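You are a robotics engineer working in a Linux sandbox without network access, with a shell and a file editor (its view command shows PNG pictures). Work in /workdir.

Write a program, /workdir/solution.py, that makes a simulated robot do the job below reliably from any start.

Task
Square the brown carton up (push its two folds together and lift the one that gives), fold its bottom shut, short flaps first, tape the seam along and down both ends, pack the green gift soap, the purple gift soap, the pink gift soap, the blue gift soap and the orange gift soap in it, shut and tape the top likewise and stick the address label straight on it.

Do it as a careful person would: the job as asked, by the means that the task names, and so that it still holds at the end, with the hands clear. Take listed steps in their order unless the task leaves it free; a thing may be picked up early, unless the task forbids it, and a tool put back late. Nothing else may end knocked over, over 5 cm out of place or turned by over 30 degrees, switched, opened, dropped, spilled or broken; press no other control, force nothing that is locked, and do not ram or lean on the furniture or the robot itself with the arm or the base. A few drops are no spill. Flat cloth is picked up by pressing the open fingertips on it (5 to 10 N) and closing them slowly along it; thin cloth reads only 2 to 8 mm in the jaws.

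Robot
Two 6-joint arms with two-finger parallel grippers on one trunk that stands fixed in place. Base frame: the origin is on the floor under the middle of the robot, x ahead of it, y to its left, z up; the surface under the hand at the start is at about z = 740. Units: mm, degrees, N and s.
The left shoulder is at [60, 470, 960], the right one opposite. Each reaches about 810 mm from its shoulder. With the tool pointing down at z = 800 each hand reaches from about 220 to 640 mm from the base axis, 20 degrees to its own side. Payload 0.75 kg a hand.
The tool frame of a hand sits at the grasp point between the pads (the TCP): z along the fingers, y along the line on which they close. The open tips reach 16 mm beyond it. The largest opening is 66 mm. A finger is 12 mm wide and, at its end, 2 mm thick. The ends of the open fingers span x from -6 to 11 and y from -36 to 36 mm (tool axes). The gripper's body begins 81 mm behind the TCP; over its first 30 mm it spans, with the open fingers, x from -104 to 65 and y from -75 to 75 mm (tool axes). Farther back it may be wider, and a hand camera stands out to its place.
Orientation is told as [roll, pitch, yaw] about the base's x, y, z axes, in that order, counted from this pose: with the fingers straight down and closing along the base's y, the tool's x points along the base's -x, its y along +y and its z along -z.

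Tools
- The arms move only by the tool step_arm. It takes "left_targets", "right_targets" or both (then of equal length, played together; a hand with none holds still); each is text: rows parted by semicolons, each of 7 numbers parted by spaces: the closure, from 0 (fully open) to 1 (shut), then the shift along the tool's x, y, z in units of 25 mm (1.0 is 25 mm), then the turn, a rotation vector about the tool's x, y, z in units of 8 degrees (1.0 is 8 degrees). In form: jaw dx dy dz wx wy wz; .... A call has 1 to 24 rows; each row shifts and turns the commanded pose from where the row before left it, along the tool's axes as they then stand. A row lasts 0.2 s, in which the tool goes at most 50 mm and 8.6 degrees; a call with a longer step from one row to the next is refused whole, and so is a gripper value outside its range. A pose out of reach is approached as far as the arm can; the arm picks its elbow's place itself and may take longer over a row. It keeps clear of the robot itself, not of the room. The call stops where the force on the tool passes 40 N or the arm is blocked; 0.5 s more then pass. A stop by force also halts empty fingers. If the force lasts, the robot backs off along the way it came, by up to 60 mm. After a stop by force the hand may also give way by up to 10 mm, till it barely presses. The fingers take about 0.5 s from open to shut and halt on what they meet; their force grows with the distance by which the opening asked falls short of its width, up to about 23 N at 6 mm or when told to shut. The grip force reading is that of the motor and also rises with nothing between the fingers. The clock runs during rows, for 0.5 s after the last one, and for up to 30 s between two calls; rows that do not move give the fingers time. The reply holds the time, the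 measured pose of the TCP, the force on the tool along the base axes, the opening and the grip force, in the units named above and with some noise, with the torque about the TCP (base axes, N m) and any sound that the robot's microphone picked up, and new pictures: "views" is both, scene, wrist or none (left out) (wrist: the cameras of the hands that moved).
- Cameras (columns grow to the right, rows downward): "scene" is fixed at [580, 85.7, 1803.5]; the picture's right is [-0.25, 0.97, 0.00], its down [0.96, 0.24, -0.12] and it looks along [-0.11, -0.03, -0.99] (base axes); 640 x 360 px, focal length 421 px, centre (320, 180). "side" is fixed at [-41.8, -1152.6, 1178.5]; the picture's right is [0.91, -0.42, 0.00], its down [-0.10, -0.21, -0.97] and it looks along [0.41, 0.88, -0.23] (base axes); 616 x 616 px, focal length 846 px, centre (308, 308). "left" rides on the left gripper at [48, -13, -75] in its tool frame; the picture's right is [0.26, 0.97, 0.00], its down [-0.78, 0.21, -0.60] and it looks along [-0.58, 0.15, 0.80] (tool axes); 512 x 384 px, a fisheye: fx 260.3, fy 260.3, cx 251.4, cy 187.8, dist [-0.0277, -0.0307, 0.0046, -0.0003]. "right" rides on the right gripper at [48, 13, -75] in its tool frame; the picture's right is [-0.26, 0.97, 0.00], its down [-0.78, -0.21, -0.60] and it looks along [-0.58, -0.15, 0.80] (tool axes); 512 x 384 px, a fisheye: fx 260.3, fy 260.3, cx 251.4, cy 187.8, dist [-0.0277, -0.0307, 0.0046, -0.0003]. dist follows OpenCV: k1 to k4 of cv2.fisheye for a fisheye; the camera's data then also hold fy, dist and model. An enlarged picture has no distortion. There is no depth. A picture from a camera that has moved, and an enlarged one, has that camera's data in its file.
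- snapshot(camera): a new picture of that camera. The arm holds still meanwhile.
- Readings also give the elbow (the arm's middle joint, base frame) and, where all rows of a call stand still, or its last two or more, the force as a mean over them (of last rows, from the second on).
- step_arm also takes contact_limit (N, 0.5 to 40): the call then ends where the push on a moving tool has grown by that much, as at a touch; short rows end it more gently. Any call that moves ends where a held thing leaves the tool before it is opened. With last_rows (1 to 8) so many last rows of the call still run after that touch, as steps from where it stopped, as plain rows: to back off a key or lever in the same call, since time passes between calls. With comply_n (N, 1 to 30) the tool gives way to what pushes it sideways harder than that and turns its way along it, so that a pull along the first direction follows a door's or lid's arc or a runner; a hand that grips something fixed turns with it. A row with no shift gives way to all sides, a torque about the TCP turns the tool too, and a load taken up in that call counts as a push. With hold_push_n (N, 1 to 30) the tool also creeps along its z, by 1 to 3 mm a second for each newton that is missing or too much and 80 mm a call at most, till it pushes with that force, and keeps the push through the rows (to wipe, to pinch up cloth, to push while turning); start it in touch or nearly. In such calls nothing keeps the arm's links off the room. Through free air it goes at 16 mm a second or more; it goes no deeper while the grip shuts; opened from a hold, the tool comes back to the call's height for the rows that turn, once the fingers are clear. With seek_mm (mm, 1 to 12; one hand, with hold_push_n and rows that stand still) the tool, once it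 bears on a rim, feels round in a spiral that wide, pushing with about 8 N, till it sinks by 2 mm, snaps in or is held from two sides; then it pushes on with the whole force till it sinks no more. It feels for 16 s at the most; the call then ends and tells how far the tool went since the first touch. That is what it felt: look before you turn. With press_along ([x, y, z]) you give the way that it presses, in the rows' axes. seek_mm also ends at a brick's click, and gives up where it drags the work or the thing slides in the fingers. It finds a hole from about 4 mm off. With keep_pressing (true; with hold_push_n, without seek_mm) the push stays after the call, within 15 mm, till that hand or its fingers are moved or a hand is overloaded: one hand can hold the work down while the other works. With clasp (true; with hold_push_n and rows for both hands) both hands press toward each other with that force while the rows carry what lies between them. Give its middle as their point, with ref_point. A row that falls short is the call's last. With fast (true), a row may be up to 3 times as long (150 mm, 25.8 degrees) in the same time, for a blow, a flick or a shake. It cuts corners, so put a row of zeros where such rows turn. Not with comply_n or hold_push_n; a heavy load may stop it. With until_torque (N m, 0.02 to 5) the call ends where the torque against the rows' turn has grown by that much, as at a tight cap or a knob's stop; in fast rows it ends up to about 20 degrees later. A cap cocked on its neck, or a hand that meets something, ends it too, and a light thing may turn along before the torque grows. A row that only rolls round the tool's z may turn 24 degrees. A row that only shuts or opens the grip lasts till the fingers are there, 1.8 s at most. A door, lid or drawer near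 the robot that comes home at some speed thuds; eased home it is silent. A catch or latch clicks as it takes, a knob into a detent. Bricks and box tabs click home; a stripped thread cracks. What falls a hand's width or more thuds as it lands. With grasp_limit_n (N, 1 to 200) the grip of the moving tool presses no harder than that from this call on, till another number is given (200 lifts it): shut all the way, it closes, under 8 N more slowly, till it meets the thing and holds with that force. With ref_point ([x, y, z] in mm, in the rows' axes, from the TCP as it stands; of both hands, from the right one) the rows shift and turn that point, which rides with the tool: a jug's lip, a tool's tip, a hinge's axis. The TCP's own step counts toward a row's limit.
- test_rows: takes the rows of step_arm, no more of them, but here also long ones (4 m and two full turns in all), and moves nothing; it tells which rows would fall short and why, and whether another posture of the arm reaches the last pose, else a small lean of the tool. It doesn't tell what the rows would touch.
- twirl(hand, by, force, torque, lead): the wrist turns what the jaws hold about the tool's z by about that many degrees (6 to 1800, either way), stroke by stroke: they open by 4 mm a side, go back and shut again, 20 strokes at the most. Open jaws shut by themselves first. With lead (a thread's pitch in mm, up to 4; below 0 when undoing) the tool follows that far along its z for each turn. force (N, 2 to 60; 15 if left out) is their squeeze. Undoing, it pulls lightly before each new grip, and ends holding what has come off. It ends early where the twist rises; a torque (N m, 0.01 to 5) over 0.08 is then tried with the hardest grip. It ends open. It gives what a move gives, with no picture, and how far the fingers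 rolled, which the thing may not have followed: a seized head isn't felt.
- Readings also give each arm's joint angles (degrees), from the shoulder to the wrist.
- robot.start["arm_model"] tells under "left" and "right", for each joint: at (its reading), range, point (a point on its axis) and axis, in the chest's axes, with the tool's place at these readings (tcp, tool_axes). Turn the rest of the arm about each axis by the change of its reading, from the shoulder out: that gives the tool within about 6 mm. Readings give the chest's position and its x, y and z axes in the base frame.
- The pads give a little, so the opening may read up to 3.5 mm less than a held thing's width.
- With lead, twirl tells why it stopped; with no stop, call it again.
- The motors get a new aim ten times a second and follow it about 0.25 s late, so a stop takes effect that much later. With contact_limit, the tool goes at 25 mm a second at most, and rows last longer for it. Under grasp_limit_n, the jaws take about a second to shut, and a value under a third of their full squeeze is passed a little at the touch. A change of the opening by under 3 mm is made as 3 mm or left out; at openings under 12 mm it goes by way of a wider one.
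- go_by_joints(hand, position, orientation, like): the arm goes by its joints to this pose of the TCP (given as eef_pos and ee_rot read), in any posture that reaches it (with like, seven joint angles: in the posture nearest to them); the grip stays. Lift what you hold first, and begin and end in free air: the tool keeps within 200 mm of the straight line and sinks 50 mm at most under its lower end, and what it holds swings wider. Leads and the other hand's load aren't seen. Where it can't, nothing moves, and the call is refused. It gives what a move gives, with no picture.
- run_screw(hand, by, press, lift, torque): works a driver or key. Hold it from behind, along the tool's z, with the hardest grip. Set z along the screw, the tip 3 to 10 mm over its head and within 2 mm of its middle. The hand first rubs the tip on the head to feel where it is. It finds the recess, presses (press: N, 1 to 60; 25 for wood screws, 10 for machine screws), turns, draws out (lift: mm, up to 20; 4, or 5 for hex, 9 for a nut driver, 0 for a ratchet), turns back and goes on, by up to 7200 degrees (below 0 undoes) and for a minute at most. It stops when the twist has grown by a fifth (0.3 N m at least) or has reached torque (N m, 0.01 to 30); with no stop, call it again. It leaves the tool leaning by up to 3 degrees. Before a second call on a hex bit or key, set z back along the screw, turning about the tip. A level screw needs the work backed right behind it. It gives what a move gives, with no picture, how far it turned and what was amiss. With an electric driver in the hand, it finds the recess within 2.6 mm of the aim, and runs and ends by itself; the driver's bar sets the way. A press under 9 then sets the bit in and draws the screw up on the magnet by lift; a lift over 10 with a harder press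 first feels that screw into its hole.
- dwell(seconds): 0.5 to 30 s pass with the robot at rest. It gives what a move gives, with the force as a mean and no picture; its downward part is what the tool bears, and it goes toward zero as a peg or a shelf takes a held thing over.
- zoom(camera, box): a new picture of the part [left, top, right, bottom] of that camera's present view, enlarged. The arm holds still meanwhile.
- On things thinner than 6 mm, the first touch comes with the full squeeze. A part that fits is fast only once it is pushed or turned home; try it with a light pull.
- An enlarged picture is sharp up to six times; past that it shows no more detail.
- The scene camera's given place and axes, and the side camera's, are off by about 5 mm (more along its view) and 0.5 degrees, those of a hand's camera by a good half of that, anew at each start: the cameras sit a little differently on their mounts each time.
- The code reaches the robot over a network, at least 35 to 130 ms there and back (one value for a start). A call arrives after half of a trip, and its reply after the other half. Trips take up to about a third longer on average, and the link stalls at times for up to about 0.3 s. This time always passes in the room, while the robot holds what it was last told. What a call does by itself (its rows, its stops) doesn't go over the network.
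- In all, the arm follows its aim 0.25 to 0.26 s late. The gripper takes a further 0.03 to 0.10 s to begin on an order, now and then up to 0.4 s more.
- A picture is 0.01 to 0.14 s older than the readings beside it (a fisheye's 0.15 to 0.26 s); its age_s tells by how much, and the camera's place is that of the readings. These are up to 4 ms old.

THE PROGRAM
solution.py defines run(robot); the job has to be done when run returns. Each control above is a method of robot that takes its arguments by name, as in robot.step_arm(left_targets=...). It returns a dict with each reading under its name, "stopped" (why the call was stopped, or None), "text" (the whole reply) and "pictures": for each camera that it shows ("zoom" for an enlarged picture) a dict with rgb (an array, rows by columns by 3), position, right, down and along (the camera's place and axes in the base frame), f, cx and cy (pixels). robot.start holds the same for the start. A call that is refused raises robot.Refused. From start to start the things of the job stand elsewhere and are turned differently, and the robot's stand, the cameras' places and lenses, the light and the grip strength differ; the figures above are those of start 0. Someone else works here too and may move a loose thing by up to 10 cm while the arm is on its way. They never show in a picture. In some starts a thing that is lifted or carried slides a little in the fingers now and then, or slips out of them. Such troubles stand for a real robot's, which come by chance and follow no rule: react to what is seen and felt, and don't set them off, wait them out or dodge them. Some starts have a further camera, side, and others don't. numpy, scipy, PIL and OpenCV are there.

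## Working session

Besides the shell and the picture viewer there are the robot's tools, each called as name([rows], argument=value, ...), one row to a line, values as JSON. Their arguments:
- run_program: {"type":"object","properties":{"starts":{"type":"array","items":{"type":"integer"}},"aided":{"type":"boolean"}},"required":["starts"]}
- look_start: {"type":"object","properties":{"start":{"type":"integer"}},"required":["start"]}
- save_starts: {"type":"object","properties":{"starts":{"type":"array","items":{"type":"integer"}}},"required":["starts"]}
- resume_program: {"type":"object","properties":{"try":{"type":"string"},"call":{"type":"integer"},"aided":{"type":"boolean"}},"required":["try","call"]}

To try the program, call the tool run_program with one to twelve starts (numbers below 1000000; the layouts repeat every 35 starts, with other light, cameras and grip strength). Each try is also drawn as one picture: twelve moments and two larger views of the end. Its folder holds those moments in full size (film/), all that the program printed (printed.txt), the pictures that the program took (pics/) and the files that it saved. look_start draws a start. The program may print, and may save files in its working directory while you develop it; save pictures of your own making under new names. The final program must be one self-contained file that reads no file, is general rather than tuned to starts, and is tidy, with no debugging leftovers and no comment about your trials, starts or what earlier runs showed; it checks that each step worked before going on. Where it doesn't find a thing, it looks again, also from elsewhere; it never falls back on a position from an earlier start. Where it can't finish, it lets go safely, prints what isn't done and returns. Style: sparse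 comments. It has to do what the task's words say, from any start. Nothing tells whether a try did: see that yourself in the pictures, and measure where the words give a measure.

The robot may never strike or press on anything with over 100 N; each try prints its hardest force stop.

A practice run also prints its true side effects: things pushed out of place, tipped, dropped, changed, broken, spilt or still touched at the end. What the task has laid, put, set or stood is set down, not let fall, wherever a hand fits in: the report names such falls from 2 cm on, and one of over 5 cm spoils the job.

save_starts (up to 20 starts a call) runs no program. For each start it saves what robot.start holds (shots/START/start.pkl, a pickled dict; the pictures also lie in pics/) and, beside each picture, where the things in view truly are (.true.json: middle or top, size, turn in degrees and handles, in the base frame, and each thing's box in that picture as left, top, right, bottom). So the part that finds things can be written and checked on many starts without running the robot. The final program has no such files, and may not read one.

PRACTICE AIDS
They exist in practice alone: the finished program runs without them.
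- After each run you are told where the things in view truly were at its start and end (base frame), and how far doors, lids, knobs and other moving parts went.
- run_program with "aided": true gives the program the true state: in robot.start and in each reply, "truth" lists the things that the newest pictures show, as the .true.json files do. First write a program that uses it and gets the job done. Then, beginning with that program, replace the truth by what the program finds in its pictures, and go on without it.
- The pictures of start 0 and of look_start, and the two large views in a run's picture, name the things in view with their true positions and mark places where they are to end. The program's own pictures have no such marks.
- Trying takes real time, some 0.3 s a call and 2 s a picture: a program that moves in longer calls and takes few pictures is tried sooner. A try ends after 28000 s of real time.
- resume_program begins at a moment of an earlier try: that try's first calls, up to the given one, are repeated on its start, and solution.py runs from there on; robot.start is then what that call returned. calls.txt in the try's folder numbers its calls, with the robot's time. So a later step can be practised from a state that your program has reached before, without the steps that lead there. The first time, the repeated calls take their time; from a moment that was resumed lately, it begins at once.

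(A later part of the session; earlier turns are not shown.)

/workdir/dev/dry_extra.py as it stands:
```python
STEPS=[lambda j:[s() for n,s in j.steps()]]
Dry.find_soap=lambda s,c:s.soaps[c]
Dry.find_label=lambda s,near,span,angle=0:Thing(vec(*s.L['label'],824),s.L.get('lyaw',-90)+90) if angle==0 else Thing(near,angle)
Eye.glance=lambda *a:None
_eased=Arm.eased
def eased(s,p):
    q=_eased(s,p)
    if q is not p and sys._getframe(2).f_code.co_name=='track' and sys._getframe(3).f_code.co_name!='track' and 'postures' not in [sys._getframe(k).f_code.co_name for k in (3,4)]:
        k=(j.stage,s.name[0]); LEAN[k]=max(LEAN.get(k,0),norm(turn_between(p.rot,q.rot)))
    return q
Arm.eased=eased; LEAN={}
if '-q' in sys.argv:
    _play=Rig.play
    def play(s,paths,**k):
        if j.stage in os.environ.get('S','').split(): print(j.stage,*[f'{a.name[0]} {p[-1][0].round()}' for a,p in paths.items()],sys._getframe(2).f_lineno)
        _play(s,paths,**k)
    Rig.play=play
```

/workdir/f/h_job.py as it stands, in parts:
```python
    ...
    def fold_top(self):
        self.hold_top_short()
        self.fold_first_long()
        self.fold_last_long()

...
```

```bash
cd /workdir; cat mk3.sh dev/over.py dev/log.py dev/ed.py dev/show.py; ls dev; ls runs | tail -12; ls runs/107_start20 | head -40
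```

```text
#!/bin/bash
# mk3.sh 'args of drive'
cd /workdir; cat f/*.py dev/over.py dev/log.py $2 > solution.py; printf "\ndef run(robot): drive(robot,$1)\n" >> solution.py; python3 -m py_compile solution.py
# ---- development overlay (not part of the final program)
import pickle as _pk, os as _os, json as _js, time as _tm, traceback as _tb
np.set_printoptions(precision=1, suppress=True, linewidth=170)
class Dev:
    n=0; truth={}; t=0; t0=_tm.time(); tag=''; meta=None
_LOG=open('log.txt','w',buffering=1); import builtins as _bi
def print(*a): _bi.print(*a,file=_LOG)
_call=Rig.call
def _logged(self,tool,**k):
    Dev.n+=1; f=getattr(self.robot,tool)
    class P:
        Refused=self.robot.Refused
        def __getattr__(s,name):
            def g(**kw):
                r=f(**kw); Dev.t=r.get('time_s',Dev.t)
                for t in r.get('truth',None) or []: Dev.truth[t['name'].replace('brown carton ','')]=dict(t,t=Dev.t,n=Dev.n)
                for cam,p in (r.get('pictures') or {}).items():
                    _os.makedirs('shot',exist_ok=True)
                    _pk.dump(dict({a:b for a,b in p.items() if a!='rgb'},png=cv2.imencode('.png',p['rgb'][...,::-1])[1],camera=kw.get('camera'),truth=r.get('truth'),tag=Dev.tag,meta=Dev.meta),open(f'shot/{Dev.n:04d}.pkl','wb'))
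                for ln in r['text'].split('\n'):
                    if tool!='test_rows' and any(w in ln for w in('short by','heard')): print(f'#{Dev.n} NOTE',ln[:150])
                if r['stopped']: print(f'#{Dev.n} STOP',r['stopped'][:130])
                return r
            return g
    robot=self.robot; self.robot=P()
    try: return _call(self,tool,**k)
    finally: self.robot=robot
Rig.call=_logged

# ---- development logging
import io as _io, sys as _sys
def fresh(k,age=1): t=Dev.truth.get(k); return t if t and Dev.n-t['n']<age else None
def true_middle():
    for a,b in (('brown carton','back wall'),('left wall','right wall')):
        if fresh(a,4) and fresh(b,4):
            p,q=vec(*Dev.truth[a]['centre']),vec(*Dev.truth[b]['centre']); return (p+q)/2,p-q,a[0]
    return None,None,None
def hinges():
    K=('right wall','right bottom flap','left bottom flap','front bottom flap','back bottom flap','right top flap','left top flap','front top flap','back top flap')
    v=[f"{Dev.truth[k]['now']:.0f}" if fresh(k,4) else '?' for k in K]; return f"w{v[0]} b[{' '.join(v[1:5])}] t[{' '.join(v[5:])}]"
def say(*a): print(f'#{Dev.n}',*a)
_look=Job.look
def look(s,expected=None,**k):
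    Dev.tag='look '+Dev.step; e=expected or s.carton; Dev.meta=dict(stance=e.stance,state=e.state,freedom=k,error=s.eye.error)
    c=_look(s,expected,**k); m,d,w=true_middle(); Dev.meta=None; Dev.tag=Dev.step; err=''
    if m is not None:
        Dev.off=m-c.middle; err=f'true-est {Dev.off}'
        if abs(d[2])<20 and norm(d)>100 and c.stance!=LYING: err+=f' {wrap(bearing(d)-c.angle,90):.0f}'
    say('look',c.stance[:6],c.state.round().astype(int),'moved',(c.state-e.state)[:3].round().astype(int),err,hinges()); return c
Job.look=look
def peek(job,point,span):
    "a picture for me only"
    side=job.rig.robot_pictures.get('side')
    if side is None: return job.eye.zoom(point,span)
    p=Picture(side); h=min(span*p.scale(point)/2,308); m=np.clip(p.pixel(point),h,616-h); job.rig.call('zoom',camera='side',box=[int(v) for v in (*m-h,*m+h)])
def true_gun(arm):
    g=fresh('red tape gun')
    if not g: return None,None
    hp=vec(*g['handles'][0]); d=vec(*g['centre'])-hp; G0=arm.rot@GUN_IN_HAND
    def f(r):
        G=turn(r)@G0; return np.r_[G@vec(93.5,17.5,0)-d,2*(acos(G[2,2])-g['tilt']),.03*r]
    G=turn(least_squares(f,ZERO+.01).x)@G0
    return hp+G@vec(232.5,-33,0),G
_move=Arm.move
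def move(s,*w,**k):
    _move(s,*w,**k)
    if Dev.gun and s.tip is ROLLER:
        j=Dev.job; b=j.carton; peek(j,s.at+UP*40,380); X,G=true_gun(s); f=lambda v:vec(v@b.u,v@b.n,v[2])
        say('gun goal',f(s.goal.at-b.top).round(),'read',f(s.at-b.top).round(),*(() if X is None else ('true',f(X-Dev.off*vec(1,1,0)-b.top).round(),'tilt %.0f cock %.0f yaw %.0f'%(atan(-f(G[:,0])[0],-G[2,0]),90-acos(f(G[:,0])[1]),wrap(bearing(G[:,2])-b.angle+180)))))
Arm.move=move
_feel=Arm.feel
def feel(s,*a,**k): x=_feel(s,*a,**k); say('felt',s.name,x); return x
Arm.feel=feel
_grip=Arm.grip
def grip(s,jaw,*a,**k):
    _grip(s,jaw,*a,**k)
    if jaw==1: say('gap',s.gap,'lag',s.lag)
Arm.grip=grip
_follow=Rig.follow
def follow(s,ways,**k):
    n=Dev.n; _follow(s,ways,**k); say('followed',Dev.n-n,*[f'{a.name[0]} lag {a.lag.round()} push {a.row.push.round()}' for a in ways])
Rig.follow=follow
def traced(name):
    f=getattr(Job,name)
    def g(s,*a,**k):
        r=f(s,*a,**k); say('end',name,*[f'{x.name[0]}z{x.at[2]:.0f}' for x in s.rig.arms if x.busy]); return r
    setattr(Job,name,g)
for _n in 'pin hold_shut take_gun put_gun'.split(): traced(_n)
class _P(_pk.Pickler):
    def persistent_id(s,o):
        if o is Dev.robot: return 'robot'
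        if isinstance(o,type) and globals().get(o.__name__) is o and o.__module__==Job.__module__: return o.__name__
class _U(_pk.Unpickler):
    def persistent_load(s,i): return Dev.robot if i=='robot' else globals()[i]
Dev.step=''; Dev.gun=True; Dev.off=ZERO
def drive(robot,resume=None,last=99):
    "resume=(run folder, step index)"
    Dev.robot=robot; first=0
    if resume:
        first=resume[1]; Dev.n,Dev.off,job=_U(open(f'/workdir/runs/{resume[0]}/ck{first}.pkl','rb')).load()
        for a in job.rig.arms: a.read(robot.start)
    else:
        job=Job(robot); job.rig.robot_pictures=robot.start['pictures']
    Dev.job=job
    for i,(name,step) in list(enumerate(job.steps()))[first:last+1]:
        _P(open(f'ck{i}.pkl','wb')).dump((Dev.n,Dev.off,job)); Dev.step=Dev.tag=name; say('==',i,name,f't{Dev.t:.0f} real{_tm.time()-Dev.t0:.0f}')
        try: job.attempt(step) if hasattr(job,'attempt') else step()
        except Exception as e:
            say('FAILED',repr(e),[f'{f.name}:{f.lineno}' for f in _tb.extract_tb(e.__traceback__)[1:6]])
            try: peek(job,job.carton.middle,600); job.eye.overview(); say(hinges())
            except Exception: pass
            return
        if i==0: say('zero',job.left.zero,job.right.zero,'bounds',round(job.edge),round(job.right_bound),round(job.left_bound),job.rig.card,'n',len(job.eye.sights))
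    say('DONE',f't{Dev.t:.0f} real{_tm.time()-Dev.t0:.0f}')
import os; os.chdir('/workdir')
def sub(f,a,b,n=1):
    if '/' not in f: f=[ 'f/'+x for x in sorted(os.listdir('f')) if x.startswith(f) and x.endswith('.py')][0]
    s=open(f).read(); assert s.count(a)>=1,(f,a)
    assert n!=1 or s.count(a)==1,('many',f,a)
    open(f,'w').write(s.replace(a,b))
def cut(f,a,b,new):
    "replace from a up to (not including) b"
    f=[ 'f/'+x for x in sorted(os.listdir('f')) if x.startswith(f) and x.endswith('.py')][0]
    s=open(f).read(); i=s.index(a); j=s.index(b,i+1) if b else len(s); open(f,'w').write(s[:i]+new+s[j:])
"show.py cols scale run:start:n,n,n ..."
from ld import *
cols,sc=int(sys.argv[1]),float(sys.argv[2]); ims=[]
for a in sys.argv[3:]:
    r,s,ns=a.split(':'); D=glob.glob(f'/workdir/runs/{r}_start{s}')[0]; have=sorted(int(f[-8:-4]) for f in glob.glob(D+'/shot/*.pkl'))
    for n in ns.split(','):
        for k in ([h for h in have if int(n.split('-')[0])<=h<=int(n.split('-')[1])] if '-' in n else [min(have,key=lambda h:abs(h-int(n)))]):
            d=shot(f'{D}/shot/{k:04d}.pkl'); im=d['rgb']; f=sc*640/im.shape[1] if im.shape[1]>im.shape[0] else sc*480/im.shape[0]; im=cv2.resize(im,None,fx=f,fy=f,interpolation=cv2.INTER_AREA); cv2.putText(im,f'{s}#{k}',(4,16),0,.55,(255,255,0),2); ims.append(im)
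sheet(ims,cols)
all.sh
bounds.pkl
design.py
dry1.py
dry2.py
dry_extra.py
ed.py
fake.py
fit1.py
lay.py
ld.py
log.py
over.py
rectm.py
show.py
tips.py
tips2.py
tips3.py
tl.py
v1.py
v2.py
v3.py
v4.py
v5.py
v6.py
v7.py
x1.py
x2.py
x3.py
106_start24
106_start27
106_start28
106_start31
106_start32
106_start33
106_start6
107_start13
107_start20
107_start30
107_start33
107_start5
calls.txt
ck0.pkl
ck1.pkl
ck10.pkl
ck11.pkl
ck12.pkl
ck13.pkl
ck14.pkl
ck15.pkl
ck2.pkl
ck3.pkl
ck4.pkl
ck5.pkl
ck6.pkl
ck7.pkl
ck8.pkl
ck9.pkl
film
film.png
pics
printed.txt
shot
solution.py
```

```bash
cd /workdir
sed -n '455,510p' runs/107_start20/calls.txt | cut -c1-150; grep -n "==\|FAILED\|followed\|look" runs/107_start20/printed.txt | tail -22; grep -n "==\|FAILED\|followed\|look" runs/107_start30/printed.txt | tail -14; cat dev/dry2.py | head -80
```

```text
455 856.5 s step_arm
456 857.3 s step_arm
457 858.7 s step_arm
458 860.3 s step_arm
459 865.8 s step_arm
460 867.0 s step_arm
461 867.0 s zoom
462 875.1 s step_arm
463 876.7 s step_arm
464 878.1 s step_arm
465 879.1 s step_arm
466 880.1 s step_arm
467 885.3 s step_arm
468 886.7 s step_arm
469 887.7 s step_arm
470 888.7 s step_arm
471 889.7 s step_arm
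472 890.7 s step_arm
473 891.5 s step_arm
474 892.3 s step_arm
475 893.4 s step_arm
476 894.3 s step_arm
477 895.1 s step_arm
478 896.1 s step_arm
479 897.1 s step_arm
480 897.9 s step_arm
481 898.7 s step_arm
482 899.7 s step_arm
483 900.6 s step_arm
484 901.5 s step_arm
485 902.5 s step_arm
486 904.9 s step_arm
487 906.3 s step_arm
488 907.7 s step_arm
489 908.5 s step_arm
490 909.5 s step_arm
491 910.5 s step_arm
492 911.5 s step_arm
493 912.5 s step_arm
494 913.5 s step_arm
495 914.5 s step_arm
496 915.5 s step_arm
497 916.3 s step_arm
498 917.7 s step_arm
499 918.7 s step_arm
500 919.8 s step_arm
501 920.8 s step_arm
502 921.9 s step_arm
503 922.0 s zoom
504 922.1 s snapshot
45:#282 look on its [384  37  89  90  -3   4  -2  -2] moved [-1  2 -1] true-est [ 2.7 -0.9  2. ] -1 w88 b[90 90 89 90] t[? ? -2 1]
46:#302 look standi [382  33  89  92  -1   0   0   0] moved [-3 -2 -1] true-est [2.7 2.3 0. ] 2 w88 b[90 90 89 90] t[-0 1 -1 1]
47:#302 == 7 move it to the soaps t585 real768
48:#302 == 8 spread its flaps t585 real768
49:#328 look standi [382  32  88  92  -2  -1   2 -30] moved [ 0 -1 -1] true-est [2.9 1.3 0. ] 3 w88 b[90 ? 89 90] t[-0 1 -29 -4]
50:#328 == 9 pack the green soap t641 real837
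52:#353 look standi [382  32  88  92  -2  -1   2 -30] moved [0 0 0] true-est [2.2 1.4 0. ] 3 w? b[? 90 89 90] t[? 1 -29 -3]
53:#353 == 10 pack the purple soap t683 real884
55:#376 look standi [382  32  88  92  -2  -1   2 -31] moved [0 0 0] true-est [2.2 1.4 0. ] 2 w88 b[90 ? 89 ?] t[-0 1 -29 -3]
56:#376 == 11 pack the pink soap t722 real927
58:#399 look standi [382  32  88  92  -2  -1   2 -31] moved [0 0 0] true-est [2.2 1.5 0. ] 2 w88 b[? ? 89 ?] t[-0 1 -29 -3]
59:#399 == 12 pack the blue soap t761 real967
61:#420 look standi [382  32  88  92  -2   0   2 -30] moved [0 0 0] true-est [1.9 1.2 0. ] 3 w? b[? 90 89 90] t[? 1 -29 -3]
62:#420 == 13 pack the orange soap t796 real1006
64:#444 look standi [382  32  88  92  -2  -1   2 -31] moved [-1  0  0] true-est [2.5 1.  0. ] 2 w88 b[90 ? 89 ?] t[-0 1 -29 -3]
65:#444 == 14 move it back t834 real1046
67:#456 followed 3 l lag [3. 2. 1.] push [-2.  1.  2.]
68:#461 look standi [381 -97  51  92  -1  -1  -4 -32] moved [-4 -3  0] true-est [ 2.7 -0.   0. ] 2 w88 b[90 ? ? 90] t[0 1 -29 -3]
69:#461 == 15 fold the top t867 real1092
70:#485 followed 15 l lag [-1. -1. -3.] push [-1.  2. -7.] r lag [-1. -0. -1.] push [ 2. -1. -2.]
71:#495 followed 9 l lag [-3. -1. -1.] push [-5. -8. -5.]
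73:#502 FAILED Trouble('stopped in row 2 (left hand): the arm was blocked (hand on something outside); the commanded pose is now the measured one') ['fold_top:1371', 'fold_first_long:1405', 'follow:1577', 'follow:484', 'move:459']
55:#343 == 11 pack the pink soap t661 real898
57:#361 look standi [381  35  89  92  -4   0  -5 -32] moved [1 0 0] true-est [-5.2  2.7 -1. ] 3 w88 b[? ? 90 ?] t[-0 1 -29 -4]
58:#361 == 12 pack the blue soap t694 real936
60:#380 look standi [380  35  89  92  -4  -1  -6 -33] moved [-1  0  0] true-est [-4.6  2.8 -1. ] 3 w? b[? 90 90 ?] t[-0 1 -29 -4]
61:#380 == 13 pack the orange soap t727 real973
63:#402 look standi [378  35  89  92  -2  -2  -3 -33] moved [-2  0  0] true-est [-2.8  2.8 -1. ] 3 w88 b[90 ? 90 ?] t[-0 1 -29 -4]
64:#402 == 14 move it back t762 real1012
66:#413 followed 3 l lag [-3. -1. -0.] push [-2. -2. -1.]
67:#418 look standi [391 -77  54  92  -2  -2  -3 -33] moved [6 4 2] true-est [-3.1  2.5 -1. ] 2 w88 b[90 ? ? 90] t[0 1 -29 -4]
68:#418 == 15 fold the top t793 real1053
69:#446 followed 19 l lag [-2.  1. -5.] push [ -2.   1. -11.] r lag [1. 1. 1.] push [-2. -0. -3.]
70:#458 followed 11 l lag [-6. -3.  2.] push [ -7. -11. -11.]
71:#467 followed 9 l lag [ 4.  7. -8.] push [  2.  -3. -17.]
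73:#488 FAILED Trouble('stopped in row 1 (right hand): the force on the tool passed its limit at 41 N (the readings are from after the stop); the commanded pose is now the measured one') ['fold_top:1372', 'fold_last_long:1421', 'follow:1577', 'follow:484', 'move:459']
"kinematic dry run of the job over layouts: python3 dry2.py [-v] layouts..."
from ld import *
from lay import layout
from fake import Fake
import traceback,os
G=code(*sorted(f for f in os.listdir('/workdir/f') if f.endswith('.py'))); globals().update(G)
B=pickle.load(open('/workdir/dev/bounds.pkl','rb'))
def bounds(i):
    E,c,a=B[i]; lx=layout(i)['label'][0]
    if i in (9,16,17,21,34): E=min((208,258,308),key=lambda e:abs(lx-e-118)); c=(E+(355 if i==34 else 378),c[1],740)
    return E,Thing(vec(*c),a)
G['SAG'][:]=0; G['STICTION'][:]=0; G['STICTION_LOADED'][:]=0; G['STIFFNESS'][:]*=1e3
class Dry(Job):
    stage=''
    def look(s,expected=None,**k):
        if expected is not None and not hasattr(s,'edge'): expected=Carton(LYING,s.L['c'],s.L['yaw']+90,2)
        s.rig.carton=expected or s.carton; s.rig.tuck(); return s.carton
    def find_label(s,*a): return Thing(vec(*s.L['label'],824),s.L.get('lyaw',-90)+90)
    def find_gun(s): return Thing(s.label.at(0,109,-46),s.label.angle)
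    def find_soaps(s): return {k:Thing(vec(*c,779),y) for k,(c,y) in s.L['soaps'].items()}
Eye.survey=lambda s:None
def feel(s,reach,way=-UP): z=752 if s.side<0 else 741.5; s.move(To(level(s.at,z))); return s.at
Arm.feel=feel
_read=Arm.read
def read(s,r):
    _read(s,r); s.gap=getattr(s.rig,'gap',s.gap)
Arm.read=read
GAPS=dict(stand_up=3,take_gun=21,splay=3,drag=3,pack=49,take_label=.5)
def wrapstage(n):
    f=getattr(Job,n)
    def g(s,*a,**k):
        old=s.stage; s.stage=n; s.rig.gap=GAPS.get(n,getattr(s.rig,'gap',0)); r=f(s,*a,**k); s.stage=old; return r
    setattr(Dry,n,g)
ST='slide pin lift_fold stand_up fold_short_flaps fold_long_flaps hold_shut take_gun run_tape put_gun clasp splay pack drag hold_top_short fold_first_long fold_last_long take_label lay_label press_label'.split()
for n in ST:
    if hasattr(Job,n): wrapstage(n)
if os.path.exists('/workdir/dev/dry_extra.py'): exec(open('/workdir/dev/dry_extra.py').read())
GUNPTS=ROLLER+np.array([(128+53*cos(a)-232.5,29+53*sin(a)+33,z) for a in range(0,360,30) for z in (-29,29)])@GUN_IN_HAND.T
V='-v' in sys.argv; ids=[int(a) for a in sys.argv[1:] if a[0]!='-'] or range(35)
for i in ids:
    r=Fake(i,G); j=Dry(r); j.L=layout(i); G['find_bounds']=lambda *a:bounds(i); W={}
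    def watch(h,q):
        a=r.A[h]; p,R,(P,_)=a.forward(q); o=p+(np.vstack([HAND_OUTLINE,GUNPTS]) if j.stage=='run_tape' and h=='right' else HAND_OUTLINE)@R.T; w=W.setdefault((j.stage,h[0]),[0,999,999,999,999])
        low=o[o[:,2]<839]; w[0]=max(w[0],norm(P[3]-P[0])); w[1]=min(w[1],margin(q)); w[2]=min(w[2],abs(q[4]))
        w[3]=min(w[3],low[:,0].min()-185 if len(low) else 999); w[4]=min(w[4],((o[:,2]-740)*.72-j.rig.card.ahead(o)+999*((o[:,1]<getattr(j,'right_bound',0)+5)|(o[:,1]>getattr(j,'right_bound',0)+490))).min())
    r.watch=watch; msg=''
    try:
        for step in STEPS: step(j) if callable(step) else getattr(j,step)()
    except Trouble as t: msg=f'FAIL {j.stage}: {t}'+(traceback.format_exc() if V else '')
    bad=[f"{k[0][:12]}.{k[1]}:"+','.join(n+f'{v:.0f}' for n,v,b in zip(('w','m','s','deck','card'),w,(w[0]>564,w[1]<3,w[2]<6,w[3]<0,w[4]<5)) if b or V) for k,w in W.items() if V or w[0]>564 or w[1]<3 or w[2]<6 or w[3]<0 or w[4]<5]
    print(i,f't{r.t:.0f}',('\n  ' if V else ' ').join(bad),'|',*[f'{k[0][:9]}.{k[1]}{v:.0f}' for k,v in LEAN.items() if v>4],msg); LEAN.clear()
```

```bash
cd /workdir/dev; python3 show.py 2 1 107:20:461,503 107:30:418,489
```

```text
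(no output)
```

View /workdir/v/a.png

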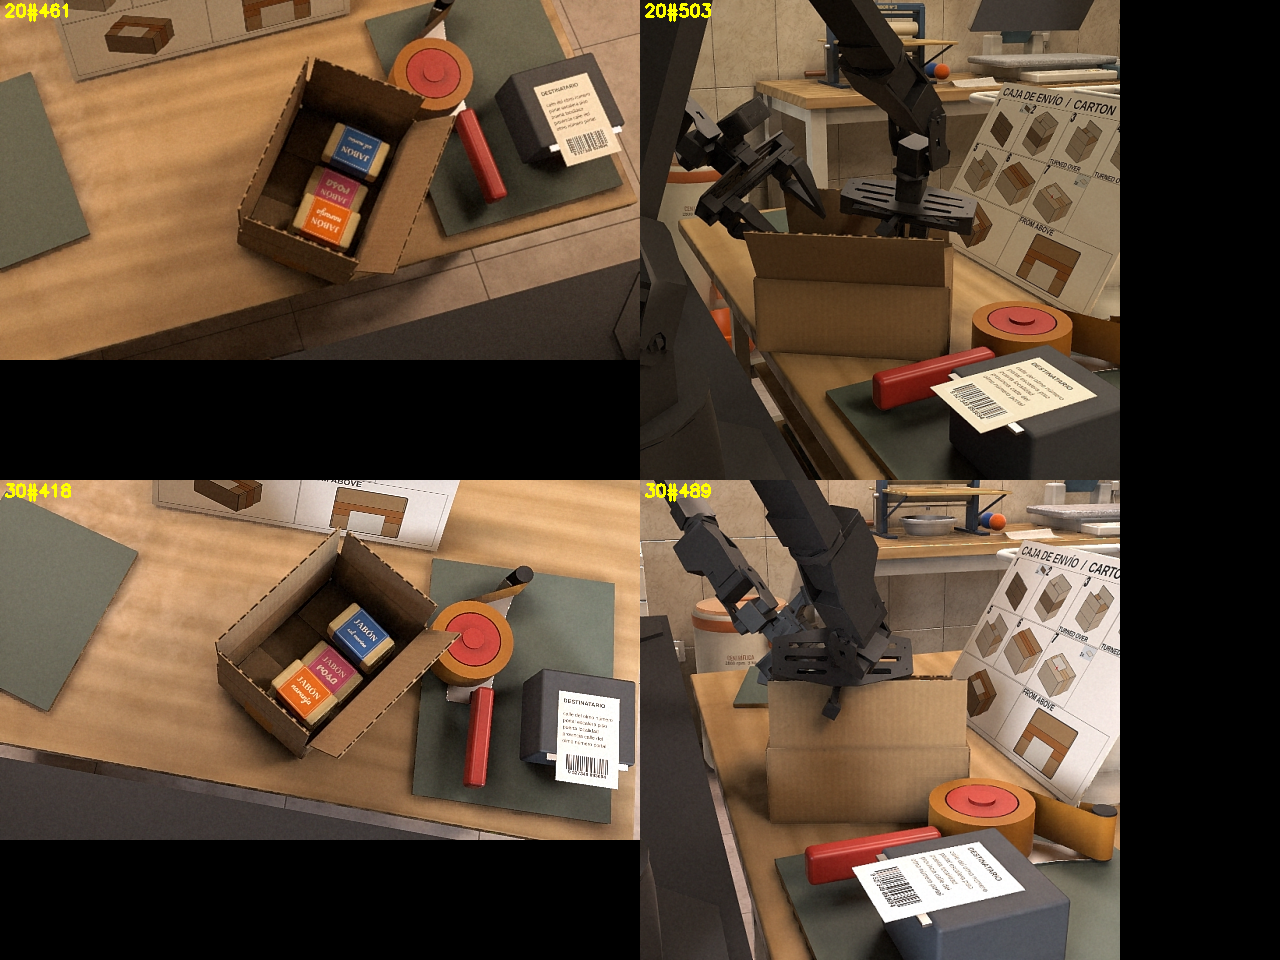

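```bash
cd /workdir; cat dev/dry_extra.py; cat dev/fake.py | head -60; grep -h "look on its" runs/107_start*/printed.txt | cut -c1-150 | grep -v "b\[-\?[0-9] " | head -20
```

```text
STEPS=[lambda j:[s() for n,s in j.steps()]]
Dry.find_soap=lambda s,c:s.soaps[c]
Dry.find_label=lambda s,near,span,angle=0:Thing(vec(*s.L['label'],824),s.L.get('lyaw',-90)+90) if angle==0 else Thing(near,angle)
Eye.glance=lambda *a:None
_eased=Arm.eased
def eased(s,p):
    q=_eased(s,p)
    if q is not p and sys._getframe(2).f_code.co_name=='track' and sys._getframe(3).f_code.co_name!='track' and 'postures' not in [sys._getframe(k).f_code.co_name for k in (3,4)]:
        k=(j.stage,s.name[0]); LEAN[k]=max(LEAN.get(k,0),norm(turn_between(p.rot,q.rot)))
    return q
Arm.eased=eased; LEAN={}
if '-q' in sys.argv:
    _play=Rig.play
    def play(s,paths,**k):
        if j.stage in os.environ.get('S','').split(): print(j.stage,*[f'{a.name[0]} {p[-1][0].round()}' for a,p in paths.items()],sys._getframe(2).f_lineno)
        _play(s,paths,**k)
    Rig.play=play
"kinematic stand-in for the robot"
import pickle,numpy as np,json
from scipy.spatial.transform import Rotation as Rot
R0=np.diag([-1.,1,-1])
class Fake:
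    class Refused(Exception): pass
    def __init__(s,i,G):
        s.start=pickle.load(open(f'/workdir/shots/{i}/start.pkl','rb')); s.G=G; s.t=0; s.n=0; s.pics=0; s.i=i
        class Rg: robot=s
        s.A={h:G['Arm'](Rg,h) for h in ('left','right')}; s.q={h:a.q for h,a in s.A.items()}; s.jaw={h:0 for h in s.A}; s.watch=None
        for a in s.A.values(): a.tip=np.zeros(3)
    def reply(s,**k):
        s.n+=1; r=dict(stopped=None,text='',time_s=s.t,**k)
        for h,a in s.A.items():
            q=s.q[h]; q=q+s.G['SAG']*a.gravity(q); p,R,_=a.forward(q)
            r.update({h+'_eef_pos':p,h+'_ee_rot':Rot.from_matrix(R@R0).as_euler('xyz',True),h+'_finger_gap':66*(1-s.jaw[h]),h+'_joint angles':np.insert(q,2,0)})
        return r
    def step_arm(s,**k):
        for h,a in s.A.items():
            if h+'_targets' not in k: continue
            rows=np.array([[float(v) for v in r.split()] for r in k[h+'_targets'].split(';')]); assert len(rows)<=24
            p,R,_=a.forward(s.q[h])
            for r in rows:
                assert np.linalg.norm(r[1:4])*25<=50 and np.linalg.norm(r[4:])*8<=8.6,r
                p=p+R@r[1:4]*25; R=R@Rot.from_rotvec(np.radians(r[4:]*8)).as_matrix(); s.q[h]=a.track([s.G['To'](p,R)],s.q[h])[0]; s.jaw[h]=r[0]
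                if s.watch: s.watch(h,s.q[h])
        s.t+=.2*len(rows)+.7; return s.reply()
    def go_by_joints(s,hand,position,orientation,like):
        s.q[hand]=np.delete(like,2); s.t+=1.5; return s.reply()
    def dwell(s,seconds): s.t+=seconds; return s.reply()
    def zoom(s,camera,box): s.pics+=1; return s.reply(pictures={'zoom':s.start['pictures'][camera]},truth=json.load(open(f'/workdir/shots/{s.i}/pics/000_scene.true.json'))['things']+json.load(open(f'/workdir/shots/{s.i}/pics/000_side.true.json'))['things'])
    def snapshot(s,camera): s.pics+=1; return s.reply(pictures={camera:s.start['pictures'][camera]})
    def test_rows(s,**k): return s.reply()
#150 look on its [ 384 -106   49   87   93   93    0    8] moved [-1  0 -2] true-est [-1.3  2.  -1. ] -2 w87 b[98 98 -1 -1] t[-0 ? ? ?]
#180 look on its [ 387 -102   47   87   80   80   54   52] moved [ 3  4 -2] true-est [-2.7  1.5 -1. ] -2 w88 b[92 89 53 53] t[? ? 2 ?]
#194 look on its [394   4  40  87  90  90  90  90] moved [  7 106  -7] true-est [  -8.9 -104.    -1. ] 5 w? b[92 91 89 90] t[? 0 1 ?]
#244 look on its [398   5  43  87  90  90  90  90] moved [4 1 4] true-est [-43.4 -85.2  -1. ] 0 w90 b[92 89 ? 53] t[? ? 1 ?]
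#168 look on its [384 -91  49  87  92 126  -3  -1] moved [ 0  1 -2] true-est [ 2.9 -1.4 -1. ] -3 w87 b[97 96 -2 -2] t[? 0 ? ?]
#199 look on its [384 -88  49  87  80  80  53  52] moved [ 0  3 -1] true-est [ 2.1 -2.3 -1. ] -2 w89 b[88 89 52 52] t[? ? 1 ?]
#214 look on its [382 -88  49  87  90  90  90  90] moved [-3 -1  0] true-est [ 4.3 -1.8 -1. ] -2 w? b[90 90 89 90] t[? 0 1 ?]
#262 look on its [382 -87  49  87  90  90  90  90] moved [0 2 0] true-est [ 2.9 -2.5 -1. ] -2 w88 b[90 90 89 90] t[? ? 1 ?]
#282 look on its [384  37  89  90  -3   4  -2  -2] moved [-1  2 -1] true-est [ 2.7 -0.9  2. ] -1 w88 b[90 90 89 90] t[? ? -2 1]
#150 look on its [387 -82  49  89  95  96  -1  -4] moved [ 1  0 -4] true-est [-2.7  2.9 -1. ] -1 w87 b[98 98 -1 -2] t[-0 ? ? ?]
#181 look on its [387 -79  47  89  80  80  50  52] moved [ 0  3 -1] true-est [-1.9  2.8 -1. ] -1 w88 b[91 90 53 53] t[? ? 2 ?]
#195 look on its [389 -82  48  89  90  90  90  90] moved [ 2 -3  0] true-est [-4.8  6.4  0. ] -1 w? b[91 90 89 90] t[? 1 2 ?]
#243 look on its [386 -78  48  89  90  90  90  90] moved [-3  5  1] true-est [-1.   3.5 -1. ] -1 w88 b[91 90 90 90] t[-0 ? 1 ?]
#263 look on its [383  38  90  90  -4   0   1  -2] moved [-2  3  0] true-est [-4.8  1.8  2. ] -0 w88 b[90 90 90 90] t[-0 ? -2 1]
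#154 look on its [399 -71  50  86  97 100  -3  -1] moved [ 0 -1 -1] true-est [ 7.3 -1.2 -1. ] -3 w87 b[98 97 -1 -2] t[? 0 ? ?]
#186 look on its [401 -68  49  86  80  80  52  53] moved [ 2  3 -1] true-est [ 6.9 -1.1 -1. ] -2 w88 b[91 90 52 53] t[? ? 2 ?]
#200 look on its [401 -69  49  86  90  90  90  90] moved [ 0 -1  0] true-est [4.7 0.7 1. ] -2 w? b[91 90 89 90] t[? 0 2 ?]
#249 look on its [400 -65  50  86  90  90  90  90] moved [-1  4  0] true-est [ 7.  -1.5 -1. ] -2 w? b[91 90 90 90] t[-0 ? 1 ?]
#267 look on its [401  29  89  89  -2   0   2   1] moved [-1  2 -1] true-est [ 7.3 -1.5  2. ] 1 w88 b[90 90 90 90] t[? ? -2 1]
```

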